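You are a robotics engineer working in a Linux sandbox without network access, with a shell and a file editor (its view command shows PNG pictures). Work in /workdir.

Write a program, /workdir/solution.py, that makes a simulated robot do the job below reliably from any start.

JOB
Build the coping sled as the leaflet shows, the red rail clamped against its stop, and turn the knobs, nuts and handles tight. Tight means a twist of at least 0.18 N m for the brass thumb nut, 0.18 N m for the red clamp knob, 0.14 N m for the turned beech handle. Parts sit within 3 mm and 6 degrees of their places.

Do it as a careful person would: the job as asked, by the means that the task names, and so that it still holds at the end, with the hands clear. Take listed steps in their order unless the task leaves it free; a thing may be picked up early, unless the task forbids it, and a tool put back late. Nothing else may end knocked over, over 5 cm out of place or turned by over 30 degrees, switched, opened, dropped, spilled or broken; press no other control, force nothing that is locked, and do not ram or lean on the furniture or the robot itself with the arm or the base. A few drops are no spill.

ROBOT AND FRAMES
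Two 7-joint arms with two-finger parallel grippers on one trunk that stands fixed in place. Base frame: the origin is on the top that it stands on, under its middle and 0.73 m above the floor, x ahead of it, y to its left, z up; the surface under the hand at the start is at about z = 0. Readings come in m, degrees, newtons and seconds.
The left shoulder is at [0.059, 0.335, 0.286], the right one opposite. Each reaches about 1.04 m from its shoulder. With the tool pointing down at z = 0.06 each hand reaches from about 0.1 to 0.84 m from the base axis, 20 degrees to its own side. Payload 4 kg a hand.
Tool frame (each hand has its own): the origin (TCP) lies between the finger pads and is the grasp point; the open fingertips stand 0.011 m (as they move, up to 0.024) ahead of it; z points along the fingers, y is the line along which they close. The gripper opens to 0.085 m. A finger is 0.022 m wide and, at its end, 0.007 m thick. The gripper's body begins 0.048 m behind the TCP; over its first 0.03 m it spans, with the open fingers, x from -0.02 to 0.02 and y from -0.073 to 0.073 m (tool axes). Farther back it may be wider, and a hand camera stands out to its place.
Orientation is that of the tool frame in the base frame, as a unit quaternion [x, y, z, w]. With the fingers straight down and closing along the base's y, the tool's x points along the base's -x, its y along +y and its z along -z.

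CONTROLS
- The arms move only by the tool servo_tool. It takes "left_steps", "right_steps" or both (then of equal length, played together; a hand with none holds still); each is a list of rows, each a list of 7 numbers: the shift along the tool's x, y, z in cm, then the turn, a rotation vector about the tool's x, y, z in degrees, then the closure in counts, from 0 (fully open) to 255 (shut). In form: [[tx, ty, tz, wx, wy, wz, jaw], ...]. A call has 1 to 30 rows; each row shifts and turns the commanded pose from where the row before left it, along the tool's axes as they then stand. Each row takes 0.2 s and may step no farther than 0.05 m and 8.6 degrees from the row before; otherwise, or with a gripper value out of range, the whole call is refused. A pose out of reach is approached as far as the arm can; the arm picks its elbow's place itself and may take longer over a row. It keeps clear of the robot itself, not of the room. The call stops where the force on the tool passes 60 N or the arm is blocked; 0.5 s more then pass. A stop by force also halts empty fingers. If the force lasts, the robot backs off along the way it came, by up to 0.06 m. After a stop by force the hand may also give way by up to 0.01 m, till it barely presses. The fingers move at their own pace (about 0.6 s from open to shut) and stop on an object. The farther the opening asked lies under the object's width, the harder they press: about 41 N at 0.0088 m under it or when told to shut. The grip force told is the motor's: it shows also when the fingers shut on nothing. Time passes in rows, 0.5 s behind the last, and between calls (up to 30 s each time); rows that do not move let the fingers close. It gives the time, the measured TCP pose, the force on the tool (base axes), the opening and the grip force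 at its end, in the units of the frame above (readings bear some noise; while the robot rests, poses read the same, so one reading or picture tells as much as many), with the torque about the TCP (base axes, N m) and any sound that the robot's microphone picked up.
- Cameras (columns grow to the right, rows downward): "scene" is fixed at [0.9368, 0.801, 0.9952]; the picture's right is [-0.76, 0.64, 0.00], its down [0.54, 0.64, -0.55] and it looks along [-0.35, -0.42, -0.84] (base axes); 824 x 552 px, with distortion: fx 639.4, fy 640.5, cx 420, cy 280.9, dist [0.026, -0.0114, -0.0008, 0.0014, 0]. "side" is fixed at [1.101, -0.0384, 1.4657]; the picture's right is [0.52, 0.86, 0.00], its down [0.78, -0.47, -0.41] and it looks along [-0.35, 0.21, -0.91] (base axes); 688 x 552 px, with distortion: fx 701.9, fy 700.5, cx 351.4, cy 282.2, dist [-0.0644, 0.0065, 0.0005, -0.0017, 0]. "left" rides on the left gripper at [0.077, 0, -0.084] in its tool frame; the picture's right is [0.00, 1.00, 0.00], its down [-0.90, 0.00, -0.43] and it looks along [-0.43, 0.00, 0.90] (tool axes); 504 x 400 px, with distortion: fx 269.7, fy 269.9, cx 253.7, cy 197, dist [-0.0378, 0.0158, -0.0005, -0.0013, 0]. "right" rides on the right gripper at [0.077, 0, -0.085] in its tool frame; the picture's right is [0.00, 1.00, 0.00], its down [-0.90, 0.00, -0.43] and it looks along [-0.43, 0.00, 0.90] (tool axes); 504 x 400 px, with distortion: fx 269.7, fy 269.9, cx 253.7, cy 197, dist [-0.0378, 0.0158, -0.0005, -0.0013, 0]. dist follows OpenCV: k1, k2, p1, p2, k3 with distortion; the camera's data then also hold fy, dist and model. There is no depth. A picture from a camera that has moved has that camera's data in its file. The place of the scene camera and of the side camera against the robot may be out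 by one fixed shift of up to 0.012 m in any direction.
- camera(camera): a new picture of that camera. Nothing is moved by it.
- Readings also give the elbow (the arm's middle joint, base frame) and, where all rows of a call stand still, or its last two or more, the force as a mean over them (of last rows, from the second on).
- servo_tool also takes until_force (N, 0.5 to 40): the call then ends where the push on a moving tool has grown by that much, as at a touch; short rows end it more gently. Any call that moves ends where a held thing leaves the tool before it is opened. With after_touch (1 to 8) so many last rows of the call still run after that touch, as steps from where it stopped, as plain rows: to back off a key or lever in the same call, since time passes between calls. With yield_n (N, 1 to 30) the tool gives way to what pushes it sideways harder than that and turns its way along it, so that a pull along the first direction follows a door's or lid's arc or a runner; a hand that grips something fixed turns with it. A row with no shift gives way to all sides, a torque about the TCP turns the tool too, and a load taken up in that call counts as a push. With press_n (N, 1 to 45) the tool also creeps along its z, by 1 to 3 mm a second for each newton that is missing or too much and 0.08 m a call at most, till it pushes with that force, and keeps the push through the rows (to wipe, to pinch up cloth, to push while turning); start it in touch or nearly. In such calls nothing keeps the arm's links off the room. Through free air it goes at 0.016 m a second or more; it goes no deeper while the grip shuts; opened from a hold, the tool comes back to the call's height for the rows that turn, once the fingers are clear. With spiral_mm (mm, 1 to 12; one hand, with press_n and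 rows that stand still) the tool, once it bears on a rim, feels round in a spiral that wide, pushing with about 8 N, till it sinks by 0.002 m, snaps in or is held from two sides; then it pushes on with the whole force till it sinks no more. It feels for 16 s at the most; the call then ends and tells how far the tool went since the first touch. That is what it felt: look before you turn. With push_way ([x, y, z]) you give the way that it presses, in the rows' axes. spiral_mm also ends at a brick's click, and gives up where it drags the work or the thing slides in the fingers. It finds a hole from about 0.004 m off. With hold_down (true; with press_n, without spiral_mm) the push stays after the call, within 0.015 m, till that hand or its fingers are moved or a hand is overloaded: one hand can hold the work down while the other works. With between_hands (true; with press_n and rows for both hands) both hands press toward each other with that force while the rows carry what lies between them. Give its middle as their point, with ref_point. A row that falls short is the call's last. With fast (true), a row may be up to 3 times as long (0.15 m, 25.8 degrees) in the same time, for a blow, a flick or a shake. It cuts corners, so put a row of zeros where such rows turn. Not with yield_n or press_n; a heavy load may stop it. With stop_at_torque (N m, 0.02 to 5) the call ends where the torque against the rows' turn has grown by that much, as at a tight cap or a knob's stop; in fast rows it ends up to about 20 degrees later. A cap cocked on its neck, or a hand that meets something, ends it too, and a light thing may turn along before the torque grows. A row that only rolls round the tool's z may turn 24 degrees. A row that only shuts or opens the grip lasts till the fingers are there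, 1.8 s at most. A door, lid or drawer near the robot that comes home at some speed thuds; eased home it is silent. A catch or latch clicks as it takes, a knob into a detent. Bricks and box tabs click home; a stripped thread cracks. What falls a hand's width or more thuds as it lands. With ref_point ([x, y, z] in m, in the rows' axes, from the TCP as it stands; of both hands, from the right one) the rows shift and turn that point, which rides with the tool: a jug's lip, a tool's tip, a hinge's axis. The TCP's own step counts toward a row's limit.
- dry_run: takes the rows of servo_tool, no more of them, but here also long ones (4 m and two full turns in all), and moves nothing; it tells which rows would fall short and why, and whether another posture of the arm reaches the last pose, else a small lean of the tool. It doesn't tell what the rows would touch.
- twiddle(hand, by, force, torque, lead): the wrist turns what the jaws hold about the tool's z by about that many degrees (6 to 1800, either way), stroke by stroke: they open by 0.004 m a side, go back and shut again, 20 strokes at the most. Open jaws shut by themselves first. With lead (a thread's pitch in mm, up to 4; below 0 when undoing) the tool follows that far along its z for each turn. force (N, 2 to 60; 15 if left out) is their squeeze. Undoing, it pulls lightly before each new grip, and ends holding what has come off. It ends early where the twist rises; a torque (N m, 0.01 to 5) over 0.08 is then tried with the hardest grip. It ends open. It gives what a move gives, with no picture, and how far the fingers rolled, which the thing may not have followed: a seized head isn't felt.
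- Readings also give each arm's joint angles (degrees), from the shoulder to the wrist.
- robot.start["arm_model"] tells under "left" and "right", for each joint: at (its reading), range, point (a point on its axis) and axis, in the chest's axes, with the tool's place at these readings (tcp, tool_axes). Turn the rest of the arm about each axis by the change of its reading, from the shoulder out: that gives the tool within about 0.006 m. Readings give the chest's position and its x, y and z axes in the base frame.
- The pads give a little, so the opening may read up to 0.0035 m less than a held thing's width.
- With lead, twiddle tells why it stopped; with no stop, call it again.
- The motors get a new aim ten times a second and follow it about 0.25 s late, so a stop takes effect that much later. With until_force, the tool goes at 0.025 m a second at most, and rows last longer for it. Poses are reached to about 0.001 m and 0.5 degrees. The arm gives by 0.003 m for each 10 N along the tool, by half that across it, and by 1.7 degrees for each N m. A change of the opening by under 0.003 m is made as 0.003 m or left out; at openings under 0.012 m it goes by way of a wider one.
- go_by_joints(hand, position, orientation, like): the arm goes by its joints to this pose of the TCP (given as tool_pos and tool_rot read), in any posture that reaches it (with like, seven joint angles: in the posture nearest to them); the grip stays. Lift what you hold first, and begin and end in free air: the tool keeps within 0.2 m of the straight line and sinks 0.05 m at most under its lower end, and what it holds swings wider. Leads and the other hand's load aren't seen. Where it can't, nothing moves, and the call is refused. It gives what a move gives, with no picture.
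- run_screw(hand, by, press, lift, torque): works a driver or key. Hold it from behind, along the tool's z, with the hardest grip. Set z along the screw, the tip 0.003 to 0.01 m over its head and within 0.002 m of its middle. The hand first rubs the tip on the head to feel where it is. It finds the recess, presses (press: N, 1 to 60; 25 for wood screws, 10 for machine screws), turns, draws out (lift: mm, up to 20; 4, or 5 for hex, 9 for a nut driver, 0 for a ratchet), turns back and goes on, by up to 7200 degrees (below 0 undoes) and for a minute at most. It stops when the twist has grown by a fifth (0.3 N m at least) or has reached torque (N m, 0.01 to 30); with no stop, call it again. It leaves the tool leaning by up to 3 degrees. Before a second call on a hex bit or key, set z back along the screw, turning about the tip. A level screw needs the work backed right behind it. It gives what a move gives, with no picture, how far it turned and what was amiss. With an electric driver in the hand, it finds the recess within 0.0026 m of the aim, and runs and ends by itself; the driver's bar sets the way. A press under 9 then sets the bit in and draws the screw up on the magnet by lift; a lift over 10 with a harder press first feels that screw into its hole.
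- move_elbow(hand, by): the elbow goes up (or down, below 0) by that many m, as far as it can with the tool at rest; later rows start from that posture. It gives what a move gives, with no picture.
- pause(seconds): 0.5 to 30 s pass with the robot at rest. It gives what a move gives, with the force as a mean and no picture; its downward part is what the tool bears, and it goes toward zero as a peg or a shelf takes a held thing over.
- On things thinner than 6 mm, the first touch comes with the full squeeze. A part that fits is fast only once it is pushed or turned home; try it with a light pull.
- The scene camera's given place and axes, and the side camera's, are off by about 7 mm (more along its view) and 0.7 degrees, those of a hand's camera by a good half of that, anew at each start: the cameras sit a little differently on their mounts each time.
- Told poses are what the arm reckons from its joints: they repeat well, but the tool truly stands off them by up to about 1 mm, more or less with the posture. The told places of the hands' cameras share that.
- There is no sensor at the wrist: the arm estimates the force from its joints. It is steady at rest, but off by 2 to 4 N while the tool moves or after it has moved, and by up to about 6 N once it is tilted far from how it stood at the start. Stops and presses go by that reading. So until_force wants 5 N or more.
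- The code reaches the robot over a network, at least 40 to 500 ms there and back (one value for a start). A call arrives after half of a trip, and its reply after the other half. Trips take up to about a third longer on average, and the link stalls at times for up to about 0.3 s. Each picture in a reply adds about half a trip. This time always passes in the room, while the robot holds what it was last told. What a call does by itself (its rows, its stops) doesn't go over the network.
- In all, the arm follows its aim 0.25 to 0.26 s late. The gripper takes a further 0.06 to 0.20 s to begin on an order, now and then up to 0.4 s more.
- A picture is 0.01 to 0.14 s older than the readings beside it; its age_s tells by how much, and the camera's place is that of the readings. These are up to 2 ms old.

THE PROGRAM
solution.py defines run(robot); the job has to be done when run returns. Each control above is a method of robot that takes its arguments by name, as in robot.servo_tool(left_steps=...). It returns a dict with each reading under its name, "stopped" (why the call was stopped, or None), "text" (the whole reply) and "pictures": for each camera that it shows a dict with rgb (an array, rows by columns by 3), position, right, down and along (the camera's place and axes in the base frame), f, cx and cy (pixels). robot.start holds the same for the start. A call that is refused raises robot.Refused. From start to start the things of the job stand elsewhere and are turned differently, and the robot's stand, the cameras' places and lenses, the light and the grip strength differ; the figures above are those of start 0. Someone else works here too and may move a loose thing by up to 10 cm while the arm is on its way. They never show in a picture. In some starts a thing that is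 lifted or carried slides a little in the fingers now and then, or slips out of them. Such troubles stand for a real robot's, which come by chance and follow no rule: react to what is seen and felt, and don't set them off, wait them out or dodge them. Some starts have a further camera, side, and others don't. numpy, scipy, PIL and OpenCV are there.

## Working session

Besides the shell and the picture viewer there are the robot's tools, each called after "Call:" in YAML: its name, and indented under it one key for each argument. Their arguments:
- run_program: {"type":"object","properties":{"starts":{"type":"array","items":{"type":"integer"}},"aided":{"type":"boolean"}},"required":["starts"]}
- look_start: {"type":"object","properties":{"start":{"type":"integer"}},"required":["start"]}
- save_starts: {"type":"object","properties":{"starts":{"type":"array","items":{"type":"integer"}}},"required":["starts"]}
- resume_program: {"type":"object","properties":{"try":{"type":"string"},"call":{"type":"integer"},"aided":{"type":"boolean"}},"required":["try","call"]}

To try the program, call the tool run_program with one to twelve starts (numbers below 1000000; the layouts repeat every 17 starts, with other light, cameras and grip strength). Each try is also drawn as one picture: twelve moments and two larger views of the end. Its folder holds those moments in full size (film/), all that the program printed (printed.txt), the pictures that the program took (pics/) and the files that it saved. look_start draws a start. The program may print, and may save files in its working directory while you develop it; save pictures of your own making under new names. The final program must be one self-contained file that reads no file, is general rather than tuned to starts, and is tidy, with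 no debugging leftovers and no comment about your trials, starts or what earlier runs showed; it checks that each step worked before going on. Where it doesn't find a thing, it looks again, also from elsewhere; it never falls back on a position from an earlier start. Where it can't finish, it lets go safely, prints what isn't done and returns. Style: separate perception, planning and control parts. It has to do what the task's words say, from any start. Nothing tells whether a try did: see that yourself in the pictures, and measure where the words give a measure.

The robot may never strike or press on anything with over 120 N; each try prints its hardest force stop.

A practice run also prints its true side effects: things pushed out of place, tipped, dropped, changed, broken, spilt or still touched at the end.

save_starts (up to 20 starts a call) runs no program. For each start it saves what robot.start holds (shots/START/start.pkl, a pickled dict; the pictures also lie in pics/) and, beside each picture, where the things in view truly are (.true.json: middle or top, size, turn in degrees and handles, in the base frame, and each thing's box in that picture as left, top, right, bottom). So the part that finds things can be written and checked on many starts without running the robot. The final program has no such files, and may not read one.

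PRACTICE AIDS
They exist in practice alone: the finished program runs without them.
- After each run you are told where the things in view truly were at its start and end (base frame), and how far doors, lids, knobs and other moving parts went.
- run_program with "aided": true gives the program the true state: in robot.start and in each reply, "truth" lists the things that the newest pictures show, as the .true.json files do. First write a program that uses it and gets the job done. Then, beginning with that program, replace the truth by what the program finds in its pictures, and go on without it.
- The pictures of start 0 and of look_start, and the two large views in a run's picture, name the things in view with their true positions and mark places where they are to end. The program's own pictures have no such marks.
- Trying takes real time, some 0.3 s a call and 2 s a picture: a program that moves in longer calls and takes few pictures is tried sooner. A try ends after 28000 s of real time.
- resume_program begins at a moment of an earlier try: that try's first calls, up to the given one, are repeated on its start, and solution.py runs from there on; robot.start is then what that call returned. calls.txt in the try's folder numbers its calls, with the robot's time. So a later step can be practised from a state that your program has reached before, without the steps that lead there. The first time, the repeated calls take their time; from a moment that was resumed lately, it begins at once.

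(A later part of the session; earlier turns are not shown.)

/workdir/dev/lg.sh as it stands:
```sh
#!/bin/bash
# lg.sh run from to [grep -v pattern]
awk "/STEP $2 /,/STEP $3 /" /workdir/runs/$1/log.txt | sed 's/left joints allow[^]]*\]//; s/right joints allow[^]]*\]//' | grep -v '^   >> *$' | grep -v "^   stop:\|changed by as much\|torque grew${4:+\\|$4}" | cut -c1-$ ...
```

```bash
cd /workdir; for s in 4 1; do echo == $s; grep -v "fly\|aim\|   w[0-9]\|gripped\|stroke\|>>\|screw from" runs/016_start$s/log.txt | sed 's/np.float64//; s/array//' | cut -c1-150; done
```

```text
== 4
learnt; missing {}
STEP 0 fence clock 47.3 real 140 cpu 40
  t=47 move fence [ 0.541 -0.05   0.014] tilt 0 sc 0.84 left c0.7 tilts 0/0 w40 gaps 8/4 drop 0 -> place
   in: above -0.6 (depth -1.0 travel 43.4) side [-0.  -0.2] F [ 0.8 -0.1 -0.8]
   left fence seen True 0.74 caught False misses [ 0.7 -0.6  0.2]
STEP 1 fence clock 107.8 real 210 cpu 44
  t=108 move fence [ 0.692 -0.084  0.014] tilt 0 sc 0.81 right c1.2 tilts 15/15 w40 gaps 8/4 drop 0 -> place
   in: above -0.4 (depth -1.0 travel 43.4) side [-0.   0.1] F [-3.5  0.9  0.7]
   left fence seen True 0.69 caught False misses [ 0.5 -0.5  0.2]
STEP 2 backer clock 142.5 real 269 cpu 45
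  t=142 move backer [ 0.655 -0.158  0.019] tilt 0 sc 0.90 right c1.0 tilts 0/0 w36 gaps 5/4 drop 0 -> place
   in: above -0.2 (depth -1.0 travel 0) side [-0.1 -0.5] F [-1.8 -0.3  0.9]
   left backer seen True 0.84 caught False misses [ 0.9 -0.7  0.5]
STEP 3 rail clock 173.4 real 324 cpu 47
  t=173 move rail [ 0.48  -0.138  0.019] tilt 0 sc 0.84 left c1.1 tilts 0/0 w36 gaps 8/4 drop 0 -> place
   in: above 0.3 (depth -1.0 travel 12) side [ 0.2 -0.2] F [2.1 0.4 0.7]
   left rail seen True 0.83 caught False misses [0.7 0.  0.4]
STEP 4 peg clock 213.2 real 389 cpu 50
  t=213 move peg [ 0.478 -0.062  0.03 ] tilt 0 sc 0.75 left c0.2 tilts 0/0 w15 gaps 8/4 drop 1 -> place
   in: above 1.1 (depth 1.1 travel 30.2) side [-0.6 -0.2] F [ 0.7  0.2 -0.9]
   left peg seen True 0.70 caught False misses [ 0.5 -0.2  0.1]
STEP 5 peg clock 243.5 real 446 cpu 52
  t=244 move peg [0.682 0.003 0.03 ] tilt 0 sc 0.71 right c0.5 tilts 15/15 w15 gaps 8/4 drop 3 -> place
   in: above 2.9 (depth 2.8 travel 30.2) side [ 0.3 -0.4] F [-2.9  0.9 -1.1]
   left peg seen True 0.59 caught False misses [ 0.5 -0.   0.3]
STEP 6 collar clock 278.0 real 506 cpu 53
  t=278 move collar [0.575 0.423 0.013] tilt 0 sc 0.76 left c0.6 tilts 0/0 w20 gaps 8/4 drop 0 -> place
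   in: above -0.4 (depth -1.0 travel 31.4) side [0.2 0.6] F [1.  0.  0.6]
   left collar seen True 0.60 caught False misses [ 0.9 -0.2  0.1]
STEP 7 collar clock 313.9 real 575 cpu 57
  t=314 move collar [0.548 0.519 0.013] tilt 0 sc 0.68 left c0.8 tilts 0/0 w20 gaps 8/4 drop 1 -> place
   in: above 0.6 (depth 1.0 travel 31.4) side [-0.1 -0.1] F [ 1.3  0.2 -1.2]
   left collar seen True 0.52 caught False misses [ 0.4 -0.1  0. ]
STEP 8 bar clock 347.7 real 647 cpu 59
  t=348 move bar [0.464 0.411 0.014] tilt 0 sc 0.84 left c0.6 tilts 0/0 w26 gaps 8/4 drop 0 -> place
   in: above -0.7 (depth -1.0 travel 21.4) side [-0.2 -0.1] F [ 1.5  0.7 -0.7]
   left bar seen True 0.83 caught False misses [ 0.1 -0.7  0.1]
STEP 9 knob clock 378.6 real 709 cpu 61
  t=379 move knob [0.6   0.612 0.022] tilt 0 sc 0.75 left c0.1 tilts 0/0 w37 gaps 8/4 drop 0 -> place
   in: above 7.6 (depth 6.9 travel 9.4) side [-0.6  0.4] F [ 0.1  2.  -0.3]
   twists [0.06 0.3  0.37 0.48] idle 0.13 [-1.1  1.5  7.9]
   tight after 2174 deg, above 2.1
   left knob seen True 0.67 caught False misses [0.7 0.5 1.1]
STEP 10 knob clock 506.1 real 1066 cpu 63
  t=506 move knob [0.665 0.61  0.022] tilt 0 sc 0.67 left c0.2 tilts 0/0 w37 gaps 8/4 drop 0 -> place
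   in: above 6.7 (depth 6.9 travel 9.4) side [-0.  -0.1] F [-1.   2.5 -0.9]
   twists [0.44 0.34 0.28] idle 0.2 [-1.8 -0.7  8.9]
   tight after 2185 deg, above 1.1
   left knob seen True 0.57 caught False misses [0.4 0.1 1. ]
STEP 11 pillar clock 629.8 real 1406 cpu 64
  t=630 move pillar [0.417 0.559 0.028] tilt 0 sc 0.61 left c0.1 tilts 0/0 w18 gaps 8/4 drop 0 -> place
   in: above -0.3 (depth -1.0 travel 61.4) side [ 0.2 -0.3] F [-1.3  1.8  1.3]
   left pillar seen True 0.73 caught False misses [ 0.2 -0.1  0.2]
STEP 12 pillar clock 660.5 real 1474 cpu 65
  t=660 move pillar [0.416 0.509 0.028] tilt 0 sc 0.64 left c0.1 tilts 0/0 w18 gaps 8/4 drop 0 -> place
   in: above 0.4 (depth -1.0 travel 61.4) side [-0.1 -0. ] F [1.4 0.6 1.9]
   left pillar seen True 0.61 caught False misses [ 0.6 -0.2  0.2]
STEP 13 visor clock 691.4 real 1539 cpu 66
  t=691 move visor [ 0.545 -0.216  0.022] tilt 0 sc 0.75 right c0.3 tilts 0/0 w48 gaps 8/4 drop 0 -> place
   looked round [0.491 0.174 0.   ] missing {}
  t=744 move visor [ 0.545 -0.215  0.022] tilt 0 sc 0.71 right c0.3 tilts 0/0 w48 gaps 8/4 drop 0 -> place
   in: above 0.1 (depth -1.0 travel 21.4) side [0.3 0.6] F [-3.3 -2.4  0.6]
   left visor seen True 0.71 caught False misses [0.5 0.  0.1]
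STEP 14 washer clock 773.2 real 1712 cpu 71
  t=773 move washer [0.677 0.48  0.019] tilt 0 sc 0.84 left c0.2 tilts 0/0 w20 gaps 8/4 drop 2 -> place
   in: above 1.8 (depth 2.0 travel 13.4) side [-0.   0.1] F [ 2.   0.5 -0.3]
   left washer seen True 0.64 caught False misses [0.1 0.4 0. ]
STEP 15 washer clock 806.0 real 1778 cpu 72
  t=806 move washer [0.617 0.483 0.019] tilt 0 sc 0.83 left c0.2 tilts 0/0 w20 gaps 8/4 drop 3 -> place
   in: above 2.6 (depth 2.6 travel 13.4) side [ 0.2 -0.3] F [ 0.3 -0.1 -1. ]
   left washer seen True 0.71 caught False misses [ 0.4 -0.   0.1]
STEP 16 nut clock 834.5 real 1835 cpu 74
  t=834 move nut [0.621 0.543 0.016] tilt 0 sc 0.80 left c0.1 tilts 0/0 w26 gaps 8/4 drop 0 -> place
   in: above 5.5 (depth 5.9 travel 8.4) side [-0.3 -0.7] F [ 0.5 -1.6 -4.2]
   twists [0.28 0.45 0.59] idle 0.13 [1.  1.5 6.6]
   tight after 2195 deg, above -0.8
   left nut seen True 0.42 caught False misses [0.1 1.  0.3]
STEP 17 nut clock 963.3 real 2261 cpu 75
  t=963 move nut [0.697 0.539 0.016] tilt 0 sc 0.78 left c0.3 tilts 0/0 w26 gaps 8/4 drop 0 -> place
   in: above 5.8 (depth 5.9 travel 8.4) side [-0.  -0.7] F [0.4 0.8 0.6]
   twists [0.06 0.06 0.14 0.22 0.27 0.31 0.39] idle 0.14 [0.  0.6 8.9]
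   tight after 2151 deg, above -1.3
   left nut seen True 0.38 caught False misses [0.6 0.6 0.3]
STEP 18 handle clock 1089.5 real 2722 cpu 76
  t=1090 move handle [0.514 0.612 0.025] tilt 89 sc 0.77 left c3.5 tilts 44/45 w32 gaps 8/4 drop 0 -> rest 0 [0.556 0.714 0.038]
   MISHAP the handle or the base isn't where it was
   looked round [0.514 0.612 0.025] missing {}
  t=1110 move handle [0.508 0.61  0.025] tilt 87 sc 0.80 left c3.5 tilts 42/45 w32 gaps 8/4 drop 0 -> rest 0 [0.548 0.714 0.038]
  t=1142 move handle [0.548 0.714 0.038] tilt 0 sc 0.45 left c0.1 tilts 0/0 w32 gaps 8/4 drop 0 -> place
   in: above 9.0 (depth 8.9 travel 11.4) side [0.4 0.3] F [ 2.4  0.8 -1. ]
   twists [0.02 0.19 0.19 0.24 0.24 0.39 0.41] idle 0.11 [-1.8  1.1  7.1]
   tight after 1100 deg, above 6.2
   left handle seen True 0.61 caught True misses [0.2 0.5 0.1]
   looked round [0.546 0.063 0.051] missing {}
STEP 19 handle clock 1249.3 real 3186 cpu 83
  t=1249 move handle [0.498 0.532 0.025] tilt 87 sc 0.82 left c4.0 tilts 27/60 w32 gaps 8/4 drop 0 -> rest 0 [0.516 0.554 0.046]
  t=1284 move handle [0.516 0.554 0.046] tilt 0 sc 0.68 left c0.1 tilts 0/0 w32 gaps 8/4 drop 0 -> place
   in: above 8.9 (depth 8.9 travel 11.4) side [-0.   0.2] F [ 1.6 -2.4  0.4]
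   twists [0.24 0.52] idle 0.11 [-0.3 -3.2  7.1]
   tight after 1079 deg, above 7.1
   left handle seen True 0.57 caught True misses [0.6 0.7 0.2]
   looked round [0.535 0.295 0.051] missing {}
   final fence kept [ 0.7 -0.6  0.2] seen ((0.78), ([ 0.4, -0.1,  1.6]))
   final fence kept [ 0.5 -0.5  0.2] seen ((0.71), ([ 0.4, -0.6,  2.2]))
   final backer kept [ 0.9 -0.7  0.5] seen None
   final rail kept [0.7 0.  0.4] seen None
   final peg kept [ 0.5 -0.2  0.1] seen ((0.67), ([ 0.5, -0.4,  2. ]))
   final peg kept [ 0.5 -0.   0.3] seen None
   final collar kept [ 0.9 -0.2  0.1] seen None
   final collar kept [ 0.4 -0.1  0. ] seen None
   final bar kept [ 0.1 -0.7  0.1] seen None
   final knob kept [0.7 0.5 1.1] seen ((0.7), ([ 0.1, -0.1,  0.8]))
   final knob kept [0.4 0.1 1. ] seen ((0.72), ([ 0. , -0.1,  0.9]))
   final pillar kept [ 0.2 -0.1  0.2] seen None
   final pillar kept [ 0.6 -0.2  0.2] seen None
   final visor kept [0.5 0.  0.1] seen ((0.75), ([ 0.7, -0.1,  0.4]))
   final washer kept [0.1 0.4 0. ] seen None
   final washer kept [ 0.4 -0.   0.1] seen None
   final nut kept [0.1 1.  0.3] seen ((0.7), ([ 0.5, -0.3,  0.4]))
   final nut kept [0.6 0.6 0.3] seen ((0.72), ([ 0.4, -0.2,  0.9]))
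   final handle kept [ 0.  -0.6  0. ] seen ((0.61), ([0.3, 0. , 0.1]))
   final handle kept [ 0.  -0.6  0. ] seen ((0.61), ([0.2, 0.2, 0.2]))
== 1
learnt; missing {}
STEP 0 fence clock 52.2 real 141 cpu 36
  t=52 move fence [ 0.556 -0.035  0.014] tilt 0 sc 0.82 left c0.7 tilts 0/0 w40 gaps 8/4 drop 0 -> place
   in: above -0.7 (depth -1.0 travel 43.4) side [-0.4 -0. ] F [ 1.5 -1.7  3. ]
   left fence seen True 0.79 caught False misses [ 0.7 -0.5  0.2]
STEP 1 fence clock 121.0 real 230 cpu 39
  t=121 move fence [ 0.685 -0.09   0.014] tilt 0 sc 0.82 right c1.5 tilts 15/15 w40 gaps 8/4 drop 0 -> place
   in: above 1.2 (depth -1.0 travel 43.4) side [-0.1  0.4] F [1.9 0.8 3.1]
   left fence seen True 0.75 caught False misses [ 0.7 -0.2  0.1]
STEP 2 backer clock 162.9 real 297 cpu 41
  t=163 move backer [ 0.661 -0.169  0.019] tilt 0 sc 0.89 right c0.3 tilts 15/15 w36 gaps 8/4 drop 0 -> place
   in: above 0.3 (depth -1.0 travel 0) side [-0.1 -0. ] F [1.7 1.2 2. ]
   left backer seen True 0.81 caught False misses [ 0.9 -0.4  0.1]
STEP 3 rail clock 200.0 real 359 cpu 43
  t=200 move rail [ 0.478 -0.157  0.019] tilt 0 sc 0.86 left c1.1 tilts 0/0 w36 gaps 8/4 drop 0 -> place
   in: above 0.6 (depth -1.0 travel 12) side [0.2 0.4] F [ 1.5 -1.3  2.6]
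   left rail seen True 0.82 caught False misses [0.4 0.4 0.4]
STEP 4 peg clock 245.8 real 437 cpu 46
  t=246 move peg [ 0.481 -0.056  0.03 ] tilt 0 sc 0.68 left c0.2 tilts 0/0 w15 gaps 8/4 drop 2 -> place
   in: above 1.9 (depth 1.7 travel 30.2) side [-0.3 -0.1] F [0.5 0.4 0.5]
   left peg seen True 0.66 caught False misses [ 0.1 -0.1  0.4]
STEP 5 peg clock 279.8 real 494 cpu 48
  t=280 move peg [ 0.385 -0.11   0.012] tilt 65 sc 0.55 right c2.1 tilts 20/45 w15 gaps 8/4 drop 9 -> place
   in: above 9.1 (depth 9.2 travel 30.2) side [0.3 0.2] F [ 1.7 -2.5  2.1]
   left peg seen True 0.53 caught False misses [ 0.1 -0.1  0.1]
STEP 6 collar clock 324.8 real 575 cpu 49
  t=325 move collar [0.502 0.549 0.013] tilt 0 sc 0.74 left c0.7 tilts 0/0 w20 gaps 8/4 drop 0 -> place
   in: above 0.6 (depth -1.0 travel 31.4) side [0.1 0.1] F [-0.3 -0.1  1.4]
   left collar seen True 0.63 caught False misses [0.6 0.1 0. ]
STEP 7 collar clock 369.2 real 666 cpu 53
  t=369 move collar [0.71  0.565 0.01 ] tilt 45 sc 0.67 left c3.0 tilts 11/45 w20 gaps 8/4 drop 0 -> place
   in: above -0.4 (depth -1.0 travel 31.4) side [-0.1  0. ] F [ 0.4 -3.   1.5]
   left collar seen True 0.41 caught False misses [0.4 0.1 0. ]
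STEP 8 bar clock 410.7 real 742 cpu 54
  t=411 move bar [0.464 0.386 0.014] tilt 0 sc 0.86 left c0.6 tilts 0/0 w26 gaps 8/4 drop 0 -> place
   in: above -0.2 (depth -1.0 travel 21.4) side [-0.5  0.7] F [-0.3 -0.3 -0.5]
   left bar seen True 0.77 caught False misses [ 0.9 -0.5  0.3]
STEP 9 knob clock 448.3 real 808 cpu 56
  t=448 move knob [0.584 0.577 0.022] tilt 0 sc 0.71 left c0.1 tilts 0/0 w37 gaps 8/4 drop 0 -> place
   in: above 7.3 (depth 6.9 travel 9.4) side [-0.5 -0.2] F [ 1.  -2.2  0.3]
   twists [0.65] idle 0.08 [-3.2 -1.   7.9]
   tight after 2192 deg, above 0.7
   left knob seen True 0.58 caught False misses [0.3 0.4 0.7]
STEP 10 knob clock 586.1 real 1196 cpu 58
  t=586 move knob [0.664 0.576 0.022] tilt 0 sc 0.72 left c0.1 tilts 0/0 w37 gaps 8/4 drop 0 -> place
   in: above 8.1 (depth 6.9 travel 9.4) side [ 0.4 -0. ] F [ 0.2 -0.2  0.2]
   twists [0.26 0.24 0.33 0.4 ] idle 0.07 [-1.6 -1.1 10.3]
   tight after 2177 deg, above 0.9
   left knob seen True 0.58 caught False misses [ 0.2 -0.1  1.1]
STEP 11 pillar clock 722.4 real 1582 cpu 59
  t=722 move pillar [0.551 0.394 0.028] tilt 0 sc 0.71 left c0.1 tilts 0/0 w18 gaps 8/4 drop 0 -> place
   in: above -0.1 (depth -1.0 travel 61.4) side [ 0.1 -0.2] F [ 0.7 -0.4  2.8]
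   left pillar seen True 0.58 caught False misses [0.1 0.  0.2]
STEP 12 pillar clock 757.2 real 1655 cpu 60
  t=757 move pillar [0.594 0.396 0.028] tilt 0 sc 0.71 left c0.1 tilts 0/0 w18 gaps 8/4 drop 0 -> place
   in: above -0.1 (depth -1.0 travel 61.4) side [ 0.3 -0.3] F [0.5 0.3 2.2]
   left pillar seen True 0.54 caught False misses [ 0.5 -0.   0.2]
STEP 13 visor clock 791.6 real 1721 cpu 61
  t=792 move visor [ 0.541 -0.236  0.023] tilt 0 sc 0.82 right c0.3 tilts 0/0 w48 gaps 8/4 drop 0 -> place
   in: above 0.4 (depth -1.0 travel 21.4) side [-0.3 -0.2] F [-1.9  0.   2. ]
   left visor seen True 0.42 caught False misses [0.6 0.9 0.2]
STEP 14 washer clock 826.7 real 1792 cpu 64
  t=827 move washer [0.669 0.45  0.019] tilt 0 sc 0.79 left c0.2 tilts 0/0 w20 gaps 8/4 drop 3 -> place
   in: above 2.6 (depth 3.0 travel 13.4) side [-0.5  0. ] F [ 1.1 -0.7  0.1]
   left washer seen True 0.65 caught False misses [0.4 0.4 0.1]
STEP 15 washer clock 864.5 real 1859 cpu 66
  t=864 move washer [0.609 0.45  0.019] tilt 0 sc 0.79 left c0.3 tilts 0/0 w20 gaps 8/4 drop 4 -> place
   in: above 2.5 (depth 3.5 travel 13.4) side [-0.4  0.2] F [0.8 0.1 0.7]
   left washer seen True 0.67 caught False misses [ 0.4 -0.1  0.1]
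STEP 16 nut clock 898.1 real 1921 cpu 68
  t=898 move nut [0.577 0.502 0.016] tilt 0 sc 0.83 left c0.1 tilts 0/0 w26 gaps 8/4 drop 0 -> place
   in: above 5.5 (depth 5.9 travel 8.4) side [-0.   0.1] F [ 0.7 -1.5 -1.1]
   twists [0.23 0.1  0.11 0.19 0.15 0.07 0.18 0.33 0.29] idle 0.09 [ 1.  -0.6  3.4]
   tight after 2181 deg, above -3.9
   left nut seen True 0.70 caught False misses [0.8 0.6 0.3]
STEP 17 nut clock 1042.9 real 2427 cpu 70
  t=1043 move nut [0.714 0.477 0.009] tilt 16 sc 0.78 left c2.6 tilts 1/15 w26 gaps 8/4 drop 0 -> rest 0 [0.56  0.395 0.017]
  t=1075 move nut [0.56  0.395 0.016] tilt 0 sc 0.71 left c0.1 tilts 0/0 w26 gaps 8/4 drop 0 -> place
   in: above 5.9 (depth 5.9 travel 8.4) side [-0.2  0. ] F [-0.7 -1.8 -1.5]
   NOT TIGHT twists [0.11 0.03 0.13 0.09 0.28 0.3  0.14 0.24 0.2  0.07 0.03 0.03] idle 0.08 [-0.3  1.   0.7]
   twists [0.18 0.16 0.14 0.1  0.22 0.32 0.37] idle 0.06 [ 1.  -0.4  3. ]
   tight after 2251 deg, above -6.0
   left nut seen True 0.70 caught False misses [0.7 0.4 0.2]
STEP 18 handle clock 1236.9 real 3129 cpu 72
  t=1237 move handle [0.448 0.466 0.025] tilt 89 sc 0.70 left c4.1 tilts 44/45 w32 gaps 8/4 drop 0 -> rest 0 [0.56  0.395 0.046]
   MISHAP the handle or the base isn't where it was
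   looked round [0.448 0.466 0.025] missing {}
  t=1253 move handle [0.454 0.464 0.025] tilt 88 sc 0.74 left c4.0 tilts 43/45 w32 gaps 8/4 drop 0 -> rest 0 [0.56  0.395 0.046]
  t=1290 move handle [0.56  0.396 0.046] tilt 0 sc 0.45 left c0.1 tilts 0/0 w32 gaps 8/4 drop 0 -> place
   in: above 8.8 (depth 8.9 travel 11.4) side [ 0.6 -0.1] F [ 0.3 -0.1 -0.7]
   twists [0.2  0.2  0.18 0.1  0.29 0.31 0.28] idle 0.09 [-1.6 -0.2  3.9]
   tight after 1154 deg, above 1.2
   left handle seen True 0.58 caught False misses [0.5 0.1 0.1]
STEP 19 handle clock 1392.5 real 3518 cpu 78
  t=1392 move handle [0.529 0.593 0.025] tilt 88 sc 0.82 left c4.7 tilts 31/60 w32 gaps 8/4 drop 0 -> rest 0 [0.528 0.659 0.038]
  t=1426 move handle [0.528 0.659 0.038] tilt 0 sc 0.63 left c0.1 tilts 0/0 w32 gaps 8/4 drop 0 -> place
   in: above 8.8 (depth 8.9 travel 11.4) side [0.3 0.5] F [ 1.8 -0.9  0.2]
   twists [0.3  0.27 0.16 0.23 0.25] idle 0.07 [-2.1 -1.2  6.6]
   tight after 1102 deg, above 3.2
   left handle seen True 0.60 caught False misses [0.9 0.7 0.3]
   final fence kept [ 0.7 -0.5  0.2] seen ((0.67), ([ 0.6, -2. ,  5. ]))
   final fence kept [ 0.7 -0.2  0.1] seen ((0.75), ([ 1. , -0.1,  0.6]))
   final backer kept [ 0.9 -0.4  0.1] seen None
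   final rail kept [0.4 0.4 0.4] seen None
   final peg kept [ 0.1 -0.1  0.4] seen ((0.72), ([ 1.3, -0.4,  3.6]))
   final peg kept [ 0.1 -0.1  0.1] seen None
   final collar kept [0.6 0.1 0. ] seen None
   final collar kept [0.4 0.1 0. ] seen None
   final bar kept [ 0.9 -0.5  0.3] seen ((0.73), ([ 0.9, -0.6,  0.6]))
   final knob kept [0.3 0.4 0.7] seen ((0.73), ([ 0.3, -0.1,  1. ]))
   final knob kept [ 0.2 -0.1  1.1] seen ((0.72), ([ 0.4, -0.2,  1.7]))
   final pillar kept [0.1 0.  0.2] seen None
   final pillar kept [ 0.5 -0.   0.2] seen None
   final visor kept [0.6 0.9 0.2] seen ((0.82), ([1.3, 0.1, 0.3]))
   final washer kept [0.4 0.4 0.1] seen None
   final washer kept [ 0.4 -0.1  0.1] seen None
   final nut kept [0.8 0.6 0.3] seen ((0.8), ([0.5, 0.1, 0.7]))
   final nut kept [0.7 0.4 0.2] seen ((0.76), ([ 0.6, -0.4,  0.9]))
   final handle kept [0.5 0.1 0.1] seen ((0.6), ([ 0.4, -0. ,  0.5]))
   final handle kept [0.9 0.7 0.3] seen ((0.62), ([0.5, 0. , 0.5]))
```

```bash
cd /workdir; for s in 4 1 2 3; do echo == $s; grep "stroke\|twists\|STEP" runs/016_start$s/log.txt | grep -B2 "twists" | cut -c1-165; done; grep -c "stop True" runs/016*/log.txt; grep -h ">>" runs/016*/log.txt | grep -v "force on the tool changed\|torque grew\|out of reach" | cut -c1-200 | sort | uniq -c
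```

```text
== 4
   stroke t=482.3 total 2040 above 1.7 side [ 1.4 -0.7] F [-0.9  3.3  8.1] Tz 0.11 j7 83.6 w 0.0379 elbow z 0.54 stop False
   stroke t=491.1 total 2174 above 0.9 side [ 0.8 -0.7] F [ 1.9 -0.3 -0.8] Tz 0.15 j7 10.8 w 0.0379 elbow z 0.61 stop True
   twists [0.06 0.3  0.37 0.48] idle 0.13 [-1.1  1.5  7.9]
--
   stroke t=608.6 total 2040 above 0.4 side [1.  0.4] F [-1.7  2.9  9. ] Tz 0.17 j7 72.0 w 0.0379 elbow z 0.54 stop False
   stroke t=616.6 total 2185 above -0.6 side [-0.2 -0. ] F [ 0.4 -0.7 -1. ] Tz -0.12 j7 11.1 w 0.0379 elbow z 0.62 stop True
   twists [0.44 0.34 0.28] idle 0.2 [-1.8 -0.7  8.9]
--
   stroke t=940.6 total 2040 above -0.4 side [0.3 0.5] F [-0.2  0.6  6.7] Tz 0.13 j7 77.2 w 0.026 elbow z 0.53 stop False
   stroke t=948.7 total 2195 above -1.1 side [0.7 0.4] F [ 1.8  1.8 -1.4] Tz -0.1 j7 25.9 w 0.026 elbow z 0.62 stop True
   twists [0.28 0.45 0.59] idle 0.13 [1.  1.5 6.6]
--
   stroke t=1064.6 total 2040 above -1.1 side [0.3 1. ] F [-2.2  2.7  7.2] Tz 0.06 j7 69.0 w 0.026 elbow z 0.57 stop False
   stroke t=1073.0 total 2151 above -1.9 side [-0.6  0.6] F [0.7 0.5 0. ] Tz -0.03 j7 -9.7 w 0.026 elbow z 0.66 stop True
   twists [0.06 0.06 0.14 0.22 0.27 0.31 0.39] idle 0.14 [0.  0.6 8.9]
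--
   stroke t=1214.9 total 1080 above 5.8 side [0.3 0.2] F [-0.6 -0.8  9.1] Tz 0.16 j7 80.0 w 0.0307 elbow z 0.49 stop False
   stroke t=1221.3 total 1100 above 4.7 side [0.2 0.5] F [ 1.7  0.4 -0.2] Tz 0.05 j7 -73.2 w 0.0312 elbow z 0.54 stop True
   twists [0.02 0.19 0.19 0.24 0.24 0.39 0.41] idle 0.11 [-1.8  1.1  7.1]
--
   stroke t=1340.3 total 840 above 6.2 side [0.2 1.8] F [-1.4  3.1  7. ] Tz 0.19 j7 69.9 w 0.0312 elbow z 0.55 stop False
   stroke t=1349.8 total 1079 above 5.6 side [-0.   1.7] F [ 1.6 -0.5 -0.4] Tz 0.1 j7 68.0 w 0.0312 elbow z 0.54 stop True
   twists [0.24 0.52] idle 0.11 [-0.3 -3.2  7.1]
== 1
   stroke t=563.1 total 2040 above 0.3 side [1.  0.2] F [-0.7 -0.9  5.9] Tz 0.14 j7 74.4 w 0.0381 elbow z 0.53 stop False
   stroke t=571.7 total 2192 above -1.0 side [ 0.6 -0. ] F [ 1.  -0.6 -0.4] Tz -0.44 j7 15.8 w 0.0381 elbow z 0.60 stop True
   twists [0.65] idle 0.08 [-3.2 -1.   7.9]
--
   stroke t=697.1 total 2040 above 0.4 side [0.7 0.9] F [-3.3  1.  11. ] Tz 0.24 j7 75.8 w 0.0381 elbow z 0.51 stop False
   stroke t=705.8 total 2177 above -0.6 side [-0.3  0.8] F [ 0.  -2.3  1.1] Tz -0.13 j7 9.4 w 0.0381 elbow z 0.61 stop True
   twists [0.26 0.24 0.33 0.4 ] idle 0.07 [-1.6 -1.1 10.3]
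--
   stroke t=1012.4 total 2040 above -1.2 side [0.7 0.3] F [ 0.5 -0.6  7. ] Tz 0.12 j7 67.0 w 0.026 elbow z 0.53 stop False
   stroke t=1020.9 total 2181 above -2.4 side [-0.4  0.8] F [1.6 0.6 1. ] Tz -0.03 j7 4.5 w 0.026 elbow z 0.63 stop True
   twists [0.23 0.1  0.11 0.19 0.15 0.07 0.18 0.33 0.29] idle 0.09 [ 1.  -0.6  3.4]
--
   stroke t=1185.6 total 2040 above -1.7 side [0.7 0.8] F [-0.3  1.4  7.3] Tz 0.16 j7 60.0 w 0.026 elbow z 0.57 stop False
   stroke t=1195.2 total 2192 above -3.0 side [-0.5  1.1] F [ 0.4 -0.9 -0.7] Tz 0.07 j7 10.6 w 0.0269 elbow z 0.65 stop True
   NOT TIGHT twists [0.11 0.03 0.13 0.09 0.28 0.3  0.14 0.24 0.2  0.07 0.03 0.03] idle 0.08 [-0.3  1.   0.7]
   stroke t=1212.7 total 2240 above -5.5 side [-0.2  0.9] F [-0.3  1.   0.7] Tz 0.11 j7 -53.5 w 0.0263 elbow z 0.59 stop False
   stroke t=1216.4 total 2251 above -5.3 side [-1.   0.9] F [-1.  -0.7 -0.4] Tz 0.13 j7 -47.2 w 0.0263 elbow z 0.61 stop True
   twists [0.18 0.16 0.14 0.1  0.22 0.32 0.37] idle 0.06 [ 1.  -0.4  3. ]
--
   stroke t=1366.0 total 1080 above 4.9 side [ 0.3 -0.2] F [0.  1.6 6.2] Tz 0.24 j7 85.5 w 0.0308 elbow z 0.49 stop False
   stroke t=1374.9 total 1154 above 2.1 side [ 0.6 -0.2] F [-0.2  0.1  0.8] Tz -0.05 j7 -39.1 w 0.0311 elbow z 0.58 stop True
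   twists [0.2  0.2  0.18 0.1  0.29 0.31 0.28] idle 0.09 [-1.6 -0.2  3.9]
--
   stroke t=1499.2 total 1080 above 5.3 side [ 0.  -0.2] F [-0.3  0.3  7.5] Tz 0.23 j7 73.7 w 0.0311 elbow z 0.53 stop False
   stroke t=1506.3 total 1102 above 3.3 side [-0.2 -0.3] F [ 1.9 -0.1  0.3] Tz 0.02 j7 -70.1 w 0.0311 elbow z 0.58 stop True
   twists [0.3  0.27 0.16 0.23 0.25] idle 0.07 [-2.1 -1.2  6.6]
== 2
   stroke t=485.9 total 2040 above 2.8 side [ 1.  -0.5] F [0.3 0.  7.7] Tz 0.11 j7 75.8 w 0.0379 elbow z 0.51 stop False
   stroke t=494.4 total 2195 above 2.2 side [ 0.8 -0.7] F [ 1.7 -0.7  0.3] Tz -0.22 j7 16.6 w 0.0379 elbow z 0.58 stop True
   twists [0.26 0.32 0.48] idle 0.04 [-3.4 -2.3  7.6]
--
   stroke t=705.8 total 2040 above 1.6 side [1.5 0.5] F [2.6 0.8 7.3] Tz 0.03 j7 81.3 w 0.0379 elbow z 0.53 stop False
   stroke t=714.1 total 2189 above 0.2 side [0.7 0.4] F [ 2.1  0.2 -1. ] Tz -0.03 j7 24.0 w 0.0379 elbow z 0.61 stop True
   twists [0.6] idle 0.04 [-2.2 -0.3 10. ]
== 3
   stroke t=626.7 total 2040 above 0.0 side [ 0.3 -0.5] F [-4.6  1.6 10.5] Tz -0.06 j7 75.9 w 0.0382 elbow z 0.53 stop False
   stroke t=635.7 total 2189 above -0.9 side [ 0.2 -0.6] F [-0.9  2.6  0.9] Tz -0.24 j7 20.5 w 0.0382 elbow z 0.61 stop True
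   twists [0.52] idle 0.04 [-4.2 -0.2  7.3]
--
   stroke t=773.1 total 2040 above -0.1 side [-0.1 -0.8] F [-4.2  0.9  8.5] Tz 0.11 j7 82.4 w 0.0382 elbow z 0.48 stop False
   stroke t=782.3 total 2188 above -0.6 side [ 0.8 -0.6] F [-0.1  1.   0.1] Tz -0.23 j7 20.3 w 0.0382 elbow z 0.57 stop True
   twists [0.47 0.36 0.77] idle 0.03 [-2.4 -0.4  7.8]
runs/016_start1/log.txt:7
runs/016_start2/log.txt:2
runs/016_start3/log.txt:2
runs/016_start4/log.txt:6
      1    >> stopped in row 19 (left hand): the held thing left the tool; the commanded pose is now the measured one
      1    >> stopped in row 7 (left hand): the held thing left the tool; the commanded pose is now the measured one
```

```bash
cd /workdir; W=200 dev/lg.sh 016_start3 13 99 "fly\|   w[0-9]\|gripped" | tail -42 | sed 's/np.float64//; s/array//' | cut -c1-170 | head -24; grep -v "fly\|aim\|   w[0-9]\|gripped\|stroke\|>>\|screw from\|seen True\|twists\|tight af" runs/016_start3/log.txt | sed -n '1,50p' | cut -c1-150
```

```text
   MISHAP the visor slipped out
   looked round [ 0.571 -0.193  0.139] missing {}
  t=1302 move visor [ 0.571 -0.153  0.012] tilt 0 sc 0.80 right c2.8 tilts 0/0 w48 gaps 8/4 drop 0 -> rest 0 [0.545 0.025 0.004]
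  t=1338 move visor [0.545 0.026 0.004] tilt 0 sc 0.77 left c0.6 tilts 0/0 w48 gaps 8/4 drop 0 -> place
   looked round [0.569 0.189 0.   ] missing {}
  t=1399 move visor [0.546 0.026 0.004] tilt 0 sc 0.75 left c0.6 tilts 0/0 w48 gaps 8/4 drop 0 -> place
   looked round [0.568 0.19  0.   ] missing {}
  t=1454 move visor [0.546 0.026 0.004] tilt 0 sc 0.79 left c0.6 tilts 0/0 w48 gaps 8/4 drop 0 -> place
   looked round [0.569 0.189 0.   ] missing {}
  t=1508 move visor [0.546 0.026 0.004] tilt 0 sc 0.78 left c0.6 tilts 0/0 w48 gaps 8/4 drop 0 -> place
   looked round [0.569 0.19  0.   ] missing {}
  t=1563 move visor [0.546 0.026 0.004] tilt 0 sc 0.76 left c0.6 tilts 0/0 w48 gaps 8/4 drop 0 -> place
   looked round [0.569 0.189 0.   ] missing {}
  t=1617 move visor [0.547 0.026 0.004] tilt 0 sc 0.74 left c0.6 tilts 0/0 w48 gaps 8/4 drop 0 -> place
   looked round [0.568 0.19  0.   ] missing {}
  t=1671 move visor [0.547 0.026 0.004] tilt 0 sc 0.78 left c0.6 tilts 0/0 w48 gaps 8/4 drop 0 -> place
   looked round [0.568 0.19  0.   ] missing {}
   >> stopped in row 7 (left hand): the held thing left the tool; the commanded pose is now the measured one
   MISHAP the visor slipped out
   looked round [0.583 0.224 0.126] missing {'visor': 1}
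   NO PLAN
   surveyed, missing {'visor': 1}
   NO PLAN
   surveyed, missing {'visor': 1}
learnt; missing {}
STEP 0 fence clock 60.9 real 161 cpu 44
  t=61 move fence [ 0.543 -0.054  0.014] tilt 0 sc 0.82 left c0.7 tilts 0/0 w40 gaps 8/4 drop 0 -> place
   in: above 0.3 (depth -1.0 travel 43.4) side [-0.1 -0. ] F [-0.9 -2.   4.5]
STEP 1 fence clock 134.3 real 252 cpu 46
  t=134 move fence [ 0.675 -0.011  0.012] tilt 18 sc 0.80 left c1.2 tilts 18/0 w76 gaps 5/4 drop 0 -> place
   in: above -0.2 (depth -1.0 travel 43.4) side [-0.1  0. ] F [-1.8 -1.8  3.5]
STEP 2 backer clock 175.4 real 319 cpu 48
  t=175 move backer [ 0.666 -0.163  0.019] tilt 0 sc 0.89 left c1.0 tilts 30/30 w36 gaps 8/4 drop 0 -> place
   in: above 0.3 (depth -1.0 travel 0) side [ 0.9 -0.3] F [-2.   1.8  4.7]
STEP 3 rail clock 223.6 real 399 cpu 51
  t=224 move rail [ 0.501 -0.169  0.019] tilt 0 sc 0.86 left c1.4 tilts 0/0 w36 gaps 8/4 drop 0 -> place
   in: above 0.7 (depth -1.0 travel 12) side [ 0.2 -0.2] F [-3.1 -0.7  3.7]
STEP 4 peg clock 268.0 real 479 cpu 55
  t=268 move peg [ 0.401 -0.065  0.022] tilt 0 sc 0.75 left c0.2 tilts 0/0 w15 gaps 8/4 drop 2 -> place
   in: above 30.6 (depth 1.8 travel 30.2) side [ 0.4 -0.6] F [-0.9  1.2 -0.1]
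   in: above 2.0 (depth 1.8 travel 30.2) side [ 0.2 -0.3] F [-0.5  1.9  1.3]
STEP 5 peg clock 318.6 real 572 cpu 58
  t=319 move peg [0.591 0.064 0.006] tilt 82 sc 0.70 right c2.5 tilts 37/45 w15 gaps 8/4 drop 4 -> place
   in: above 5.6 (depth 4.4 travel 30.2) side [-0.1  0.4] F [-2.5  2.1  2.1]
STEP 6 collar clock 365.1 real 668 cpu 60
  t=365 move collar [0.554 0.415 0.013] tilt 0 sc 0.74 left c0.6 tilts 0/0 w20 gaps 8/4 drop 0 -> place
   in: above -0.1 (depth -1.0 travel 31.4) side [-0.1 -0.2] F [-2.7  0.6  3.6]
STEP 7 collar clock 410.3 real 758 cpu 64
  t=410 move collar [0.496 0.451 0.013] tilt 0 sc 0.77 left c0.8 tilts 0/0 w20 gaps 8/4 drop 2 -> place
   in: above 2.7 (depth 1.7 travel 31.4) side [ 0.1 -0.8] F [ 0.9 -1.5  2.5]
STEP 8 bar clock 451.8 real 835 cpu 67
  t=452 move bar [0.45  0.379 0.014] tilt 0 sc 0.82 left c0.8 tilts 0/0 w26 gaps 8/4 drop 0 -> place
   in: above -0.5 (depth -1.0 travel 21.4) side [0.4 0.5] F [0.4 0.7 2.7]
   looked round [0.564 0.171 0.041] missing {'pillar': 2}
STEP 9 knob clock 503.9 real 940 cpu 74
  t=504 move knob [0.48  0.525 0.022] tilt 0 sc 0.77 left c0.1 tilts 0/0 w37 gaps 8/4 drop 0 -> place
   in: above 7.3 (depth 6.9 travel 9.4) side [-0.   0.5] F [-1.9  2.1  2.8]
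STEP 10 knob clock 651.0 real 1342 cpu 76
  t=651 move knob [0.656 0.602 0.022] tilt 0 sc 0.70 left c0.1 tilts 0/0 w37 gaps 8/4 drop 0 -> place
   in: above 6.6 (depth 6.9 travel 9.4) side [0.5 0.1] F [-2.1  0.6  1.9]
STEP 11 pillar clock 799.6 real 1762 cpu 77
   NO PLAN
   surveyed, missing {}
  t=858 move pillar [0.408 0.417 0.029] tilt 0 sc 0.70 left c0.1 tilts 0/0 w18 gaps 8/4 drop 0 -> place
   in: above -0.1 (depth -1.0 travel 61.4) side [ 0.3 -0.5] F [0.1 0.9 3.1]
STEP 12 pillar clock 900.8 real 1937 cpu 84
  t=901 move pillar [0.446 0.42  0.029] tilt 0 sc 0.73 left c0.1 tilts 0/0 w18 gaps 8/4 drop 0 -> place
   in: above 0.1 (depth -1.0 travel 61.4) side [0.2 0.1] F [-0.2  1.9  3.5]
STEP 13 visor clock 938.7 real 2002 cpu 85
  t=939 move visor [ 0.569 -0.244  0.022] tilt 0 sc 0.79 left c2.0 tilts 30/30 w48 gaps 8/4 drop 0 -> place
   looked round [0.569 0.19  0.   ] missing {}
  t=1001 move visor [ 0.57  -0.245  0.022] tilt 0 sc 0.65 left c2.0 tilts 30/30 w48 gaps 8/4 drop 0 -> place
   looked round [ 0.568  0.19  -0.   ] missing {}
  t=1060 move visor [ 0.571 -0.245  0.022] tilt 0 sc 0.62 left c2.0 tilts 30/30 w48 gaps 8/4 drop 0 -> place
```

```bash
cd /workdir && ls && wc -l src/*.py && cat build.py && cat dev/cfg.json
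```

```text
build.py
data
dev
pics
runs
shots
solution.py
src
start0
    18 src/00_head.py
   353 src/10_geometry.py
    41 src/12_hand.py
   172 src/14_kit.py
   234 src/20_camera.py
   167 src/22_fit.py
   196 src/24_search.py
   200 src/26_scene.py
    89 src/30_routes.py
   148 src/32_grips.py
    98 src/34_plans.py
   167 src/40_arm.py
   309 src/50_job.py
  2192 total
import glob,sys,re
dev=len(sys.argv)>1
s=''.join(open(f).read() for f in sorted(glob.glob('/workdir/src/*.py')))
if dev: s+='\n\n'+open('/workdir/dev/debug.py').read()
else:
    s=''.join(l for l in s.splitlines(True) if not l.rstrip().endswith('#DEBUG'))
    s=s.replace('\n          self.','\n        self.')
compile(s,'solution.py','exec')
open('/workdir/solution.py','w').write(s); print(len(s.splitlines()),'lines')
{"print":0,"stop":99}
```

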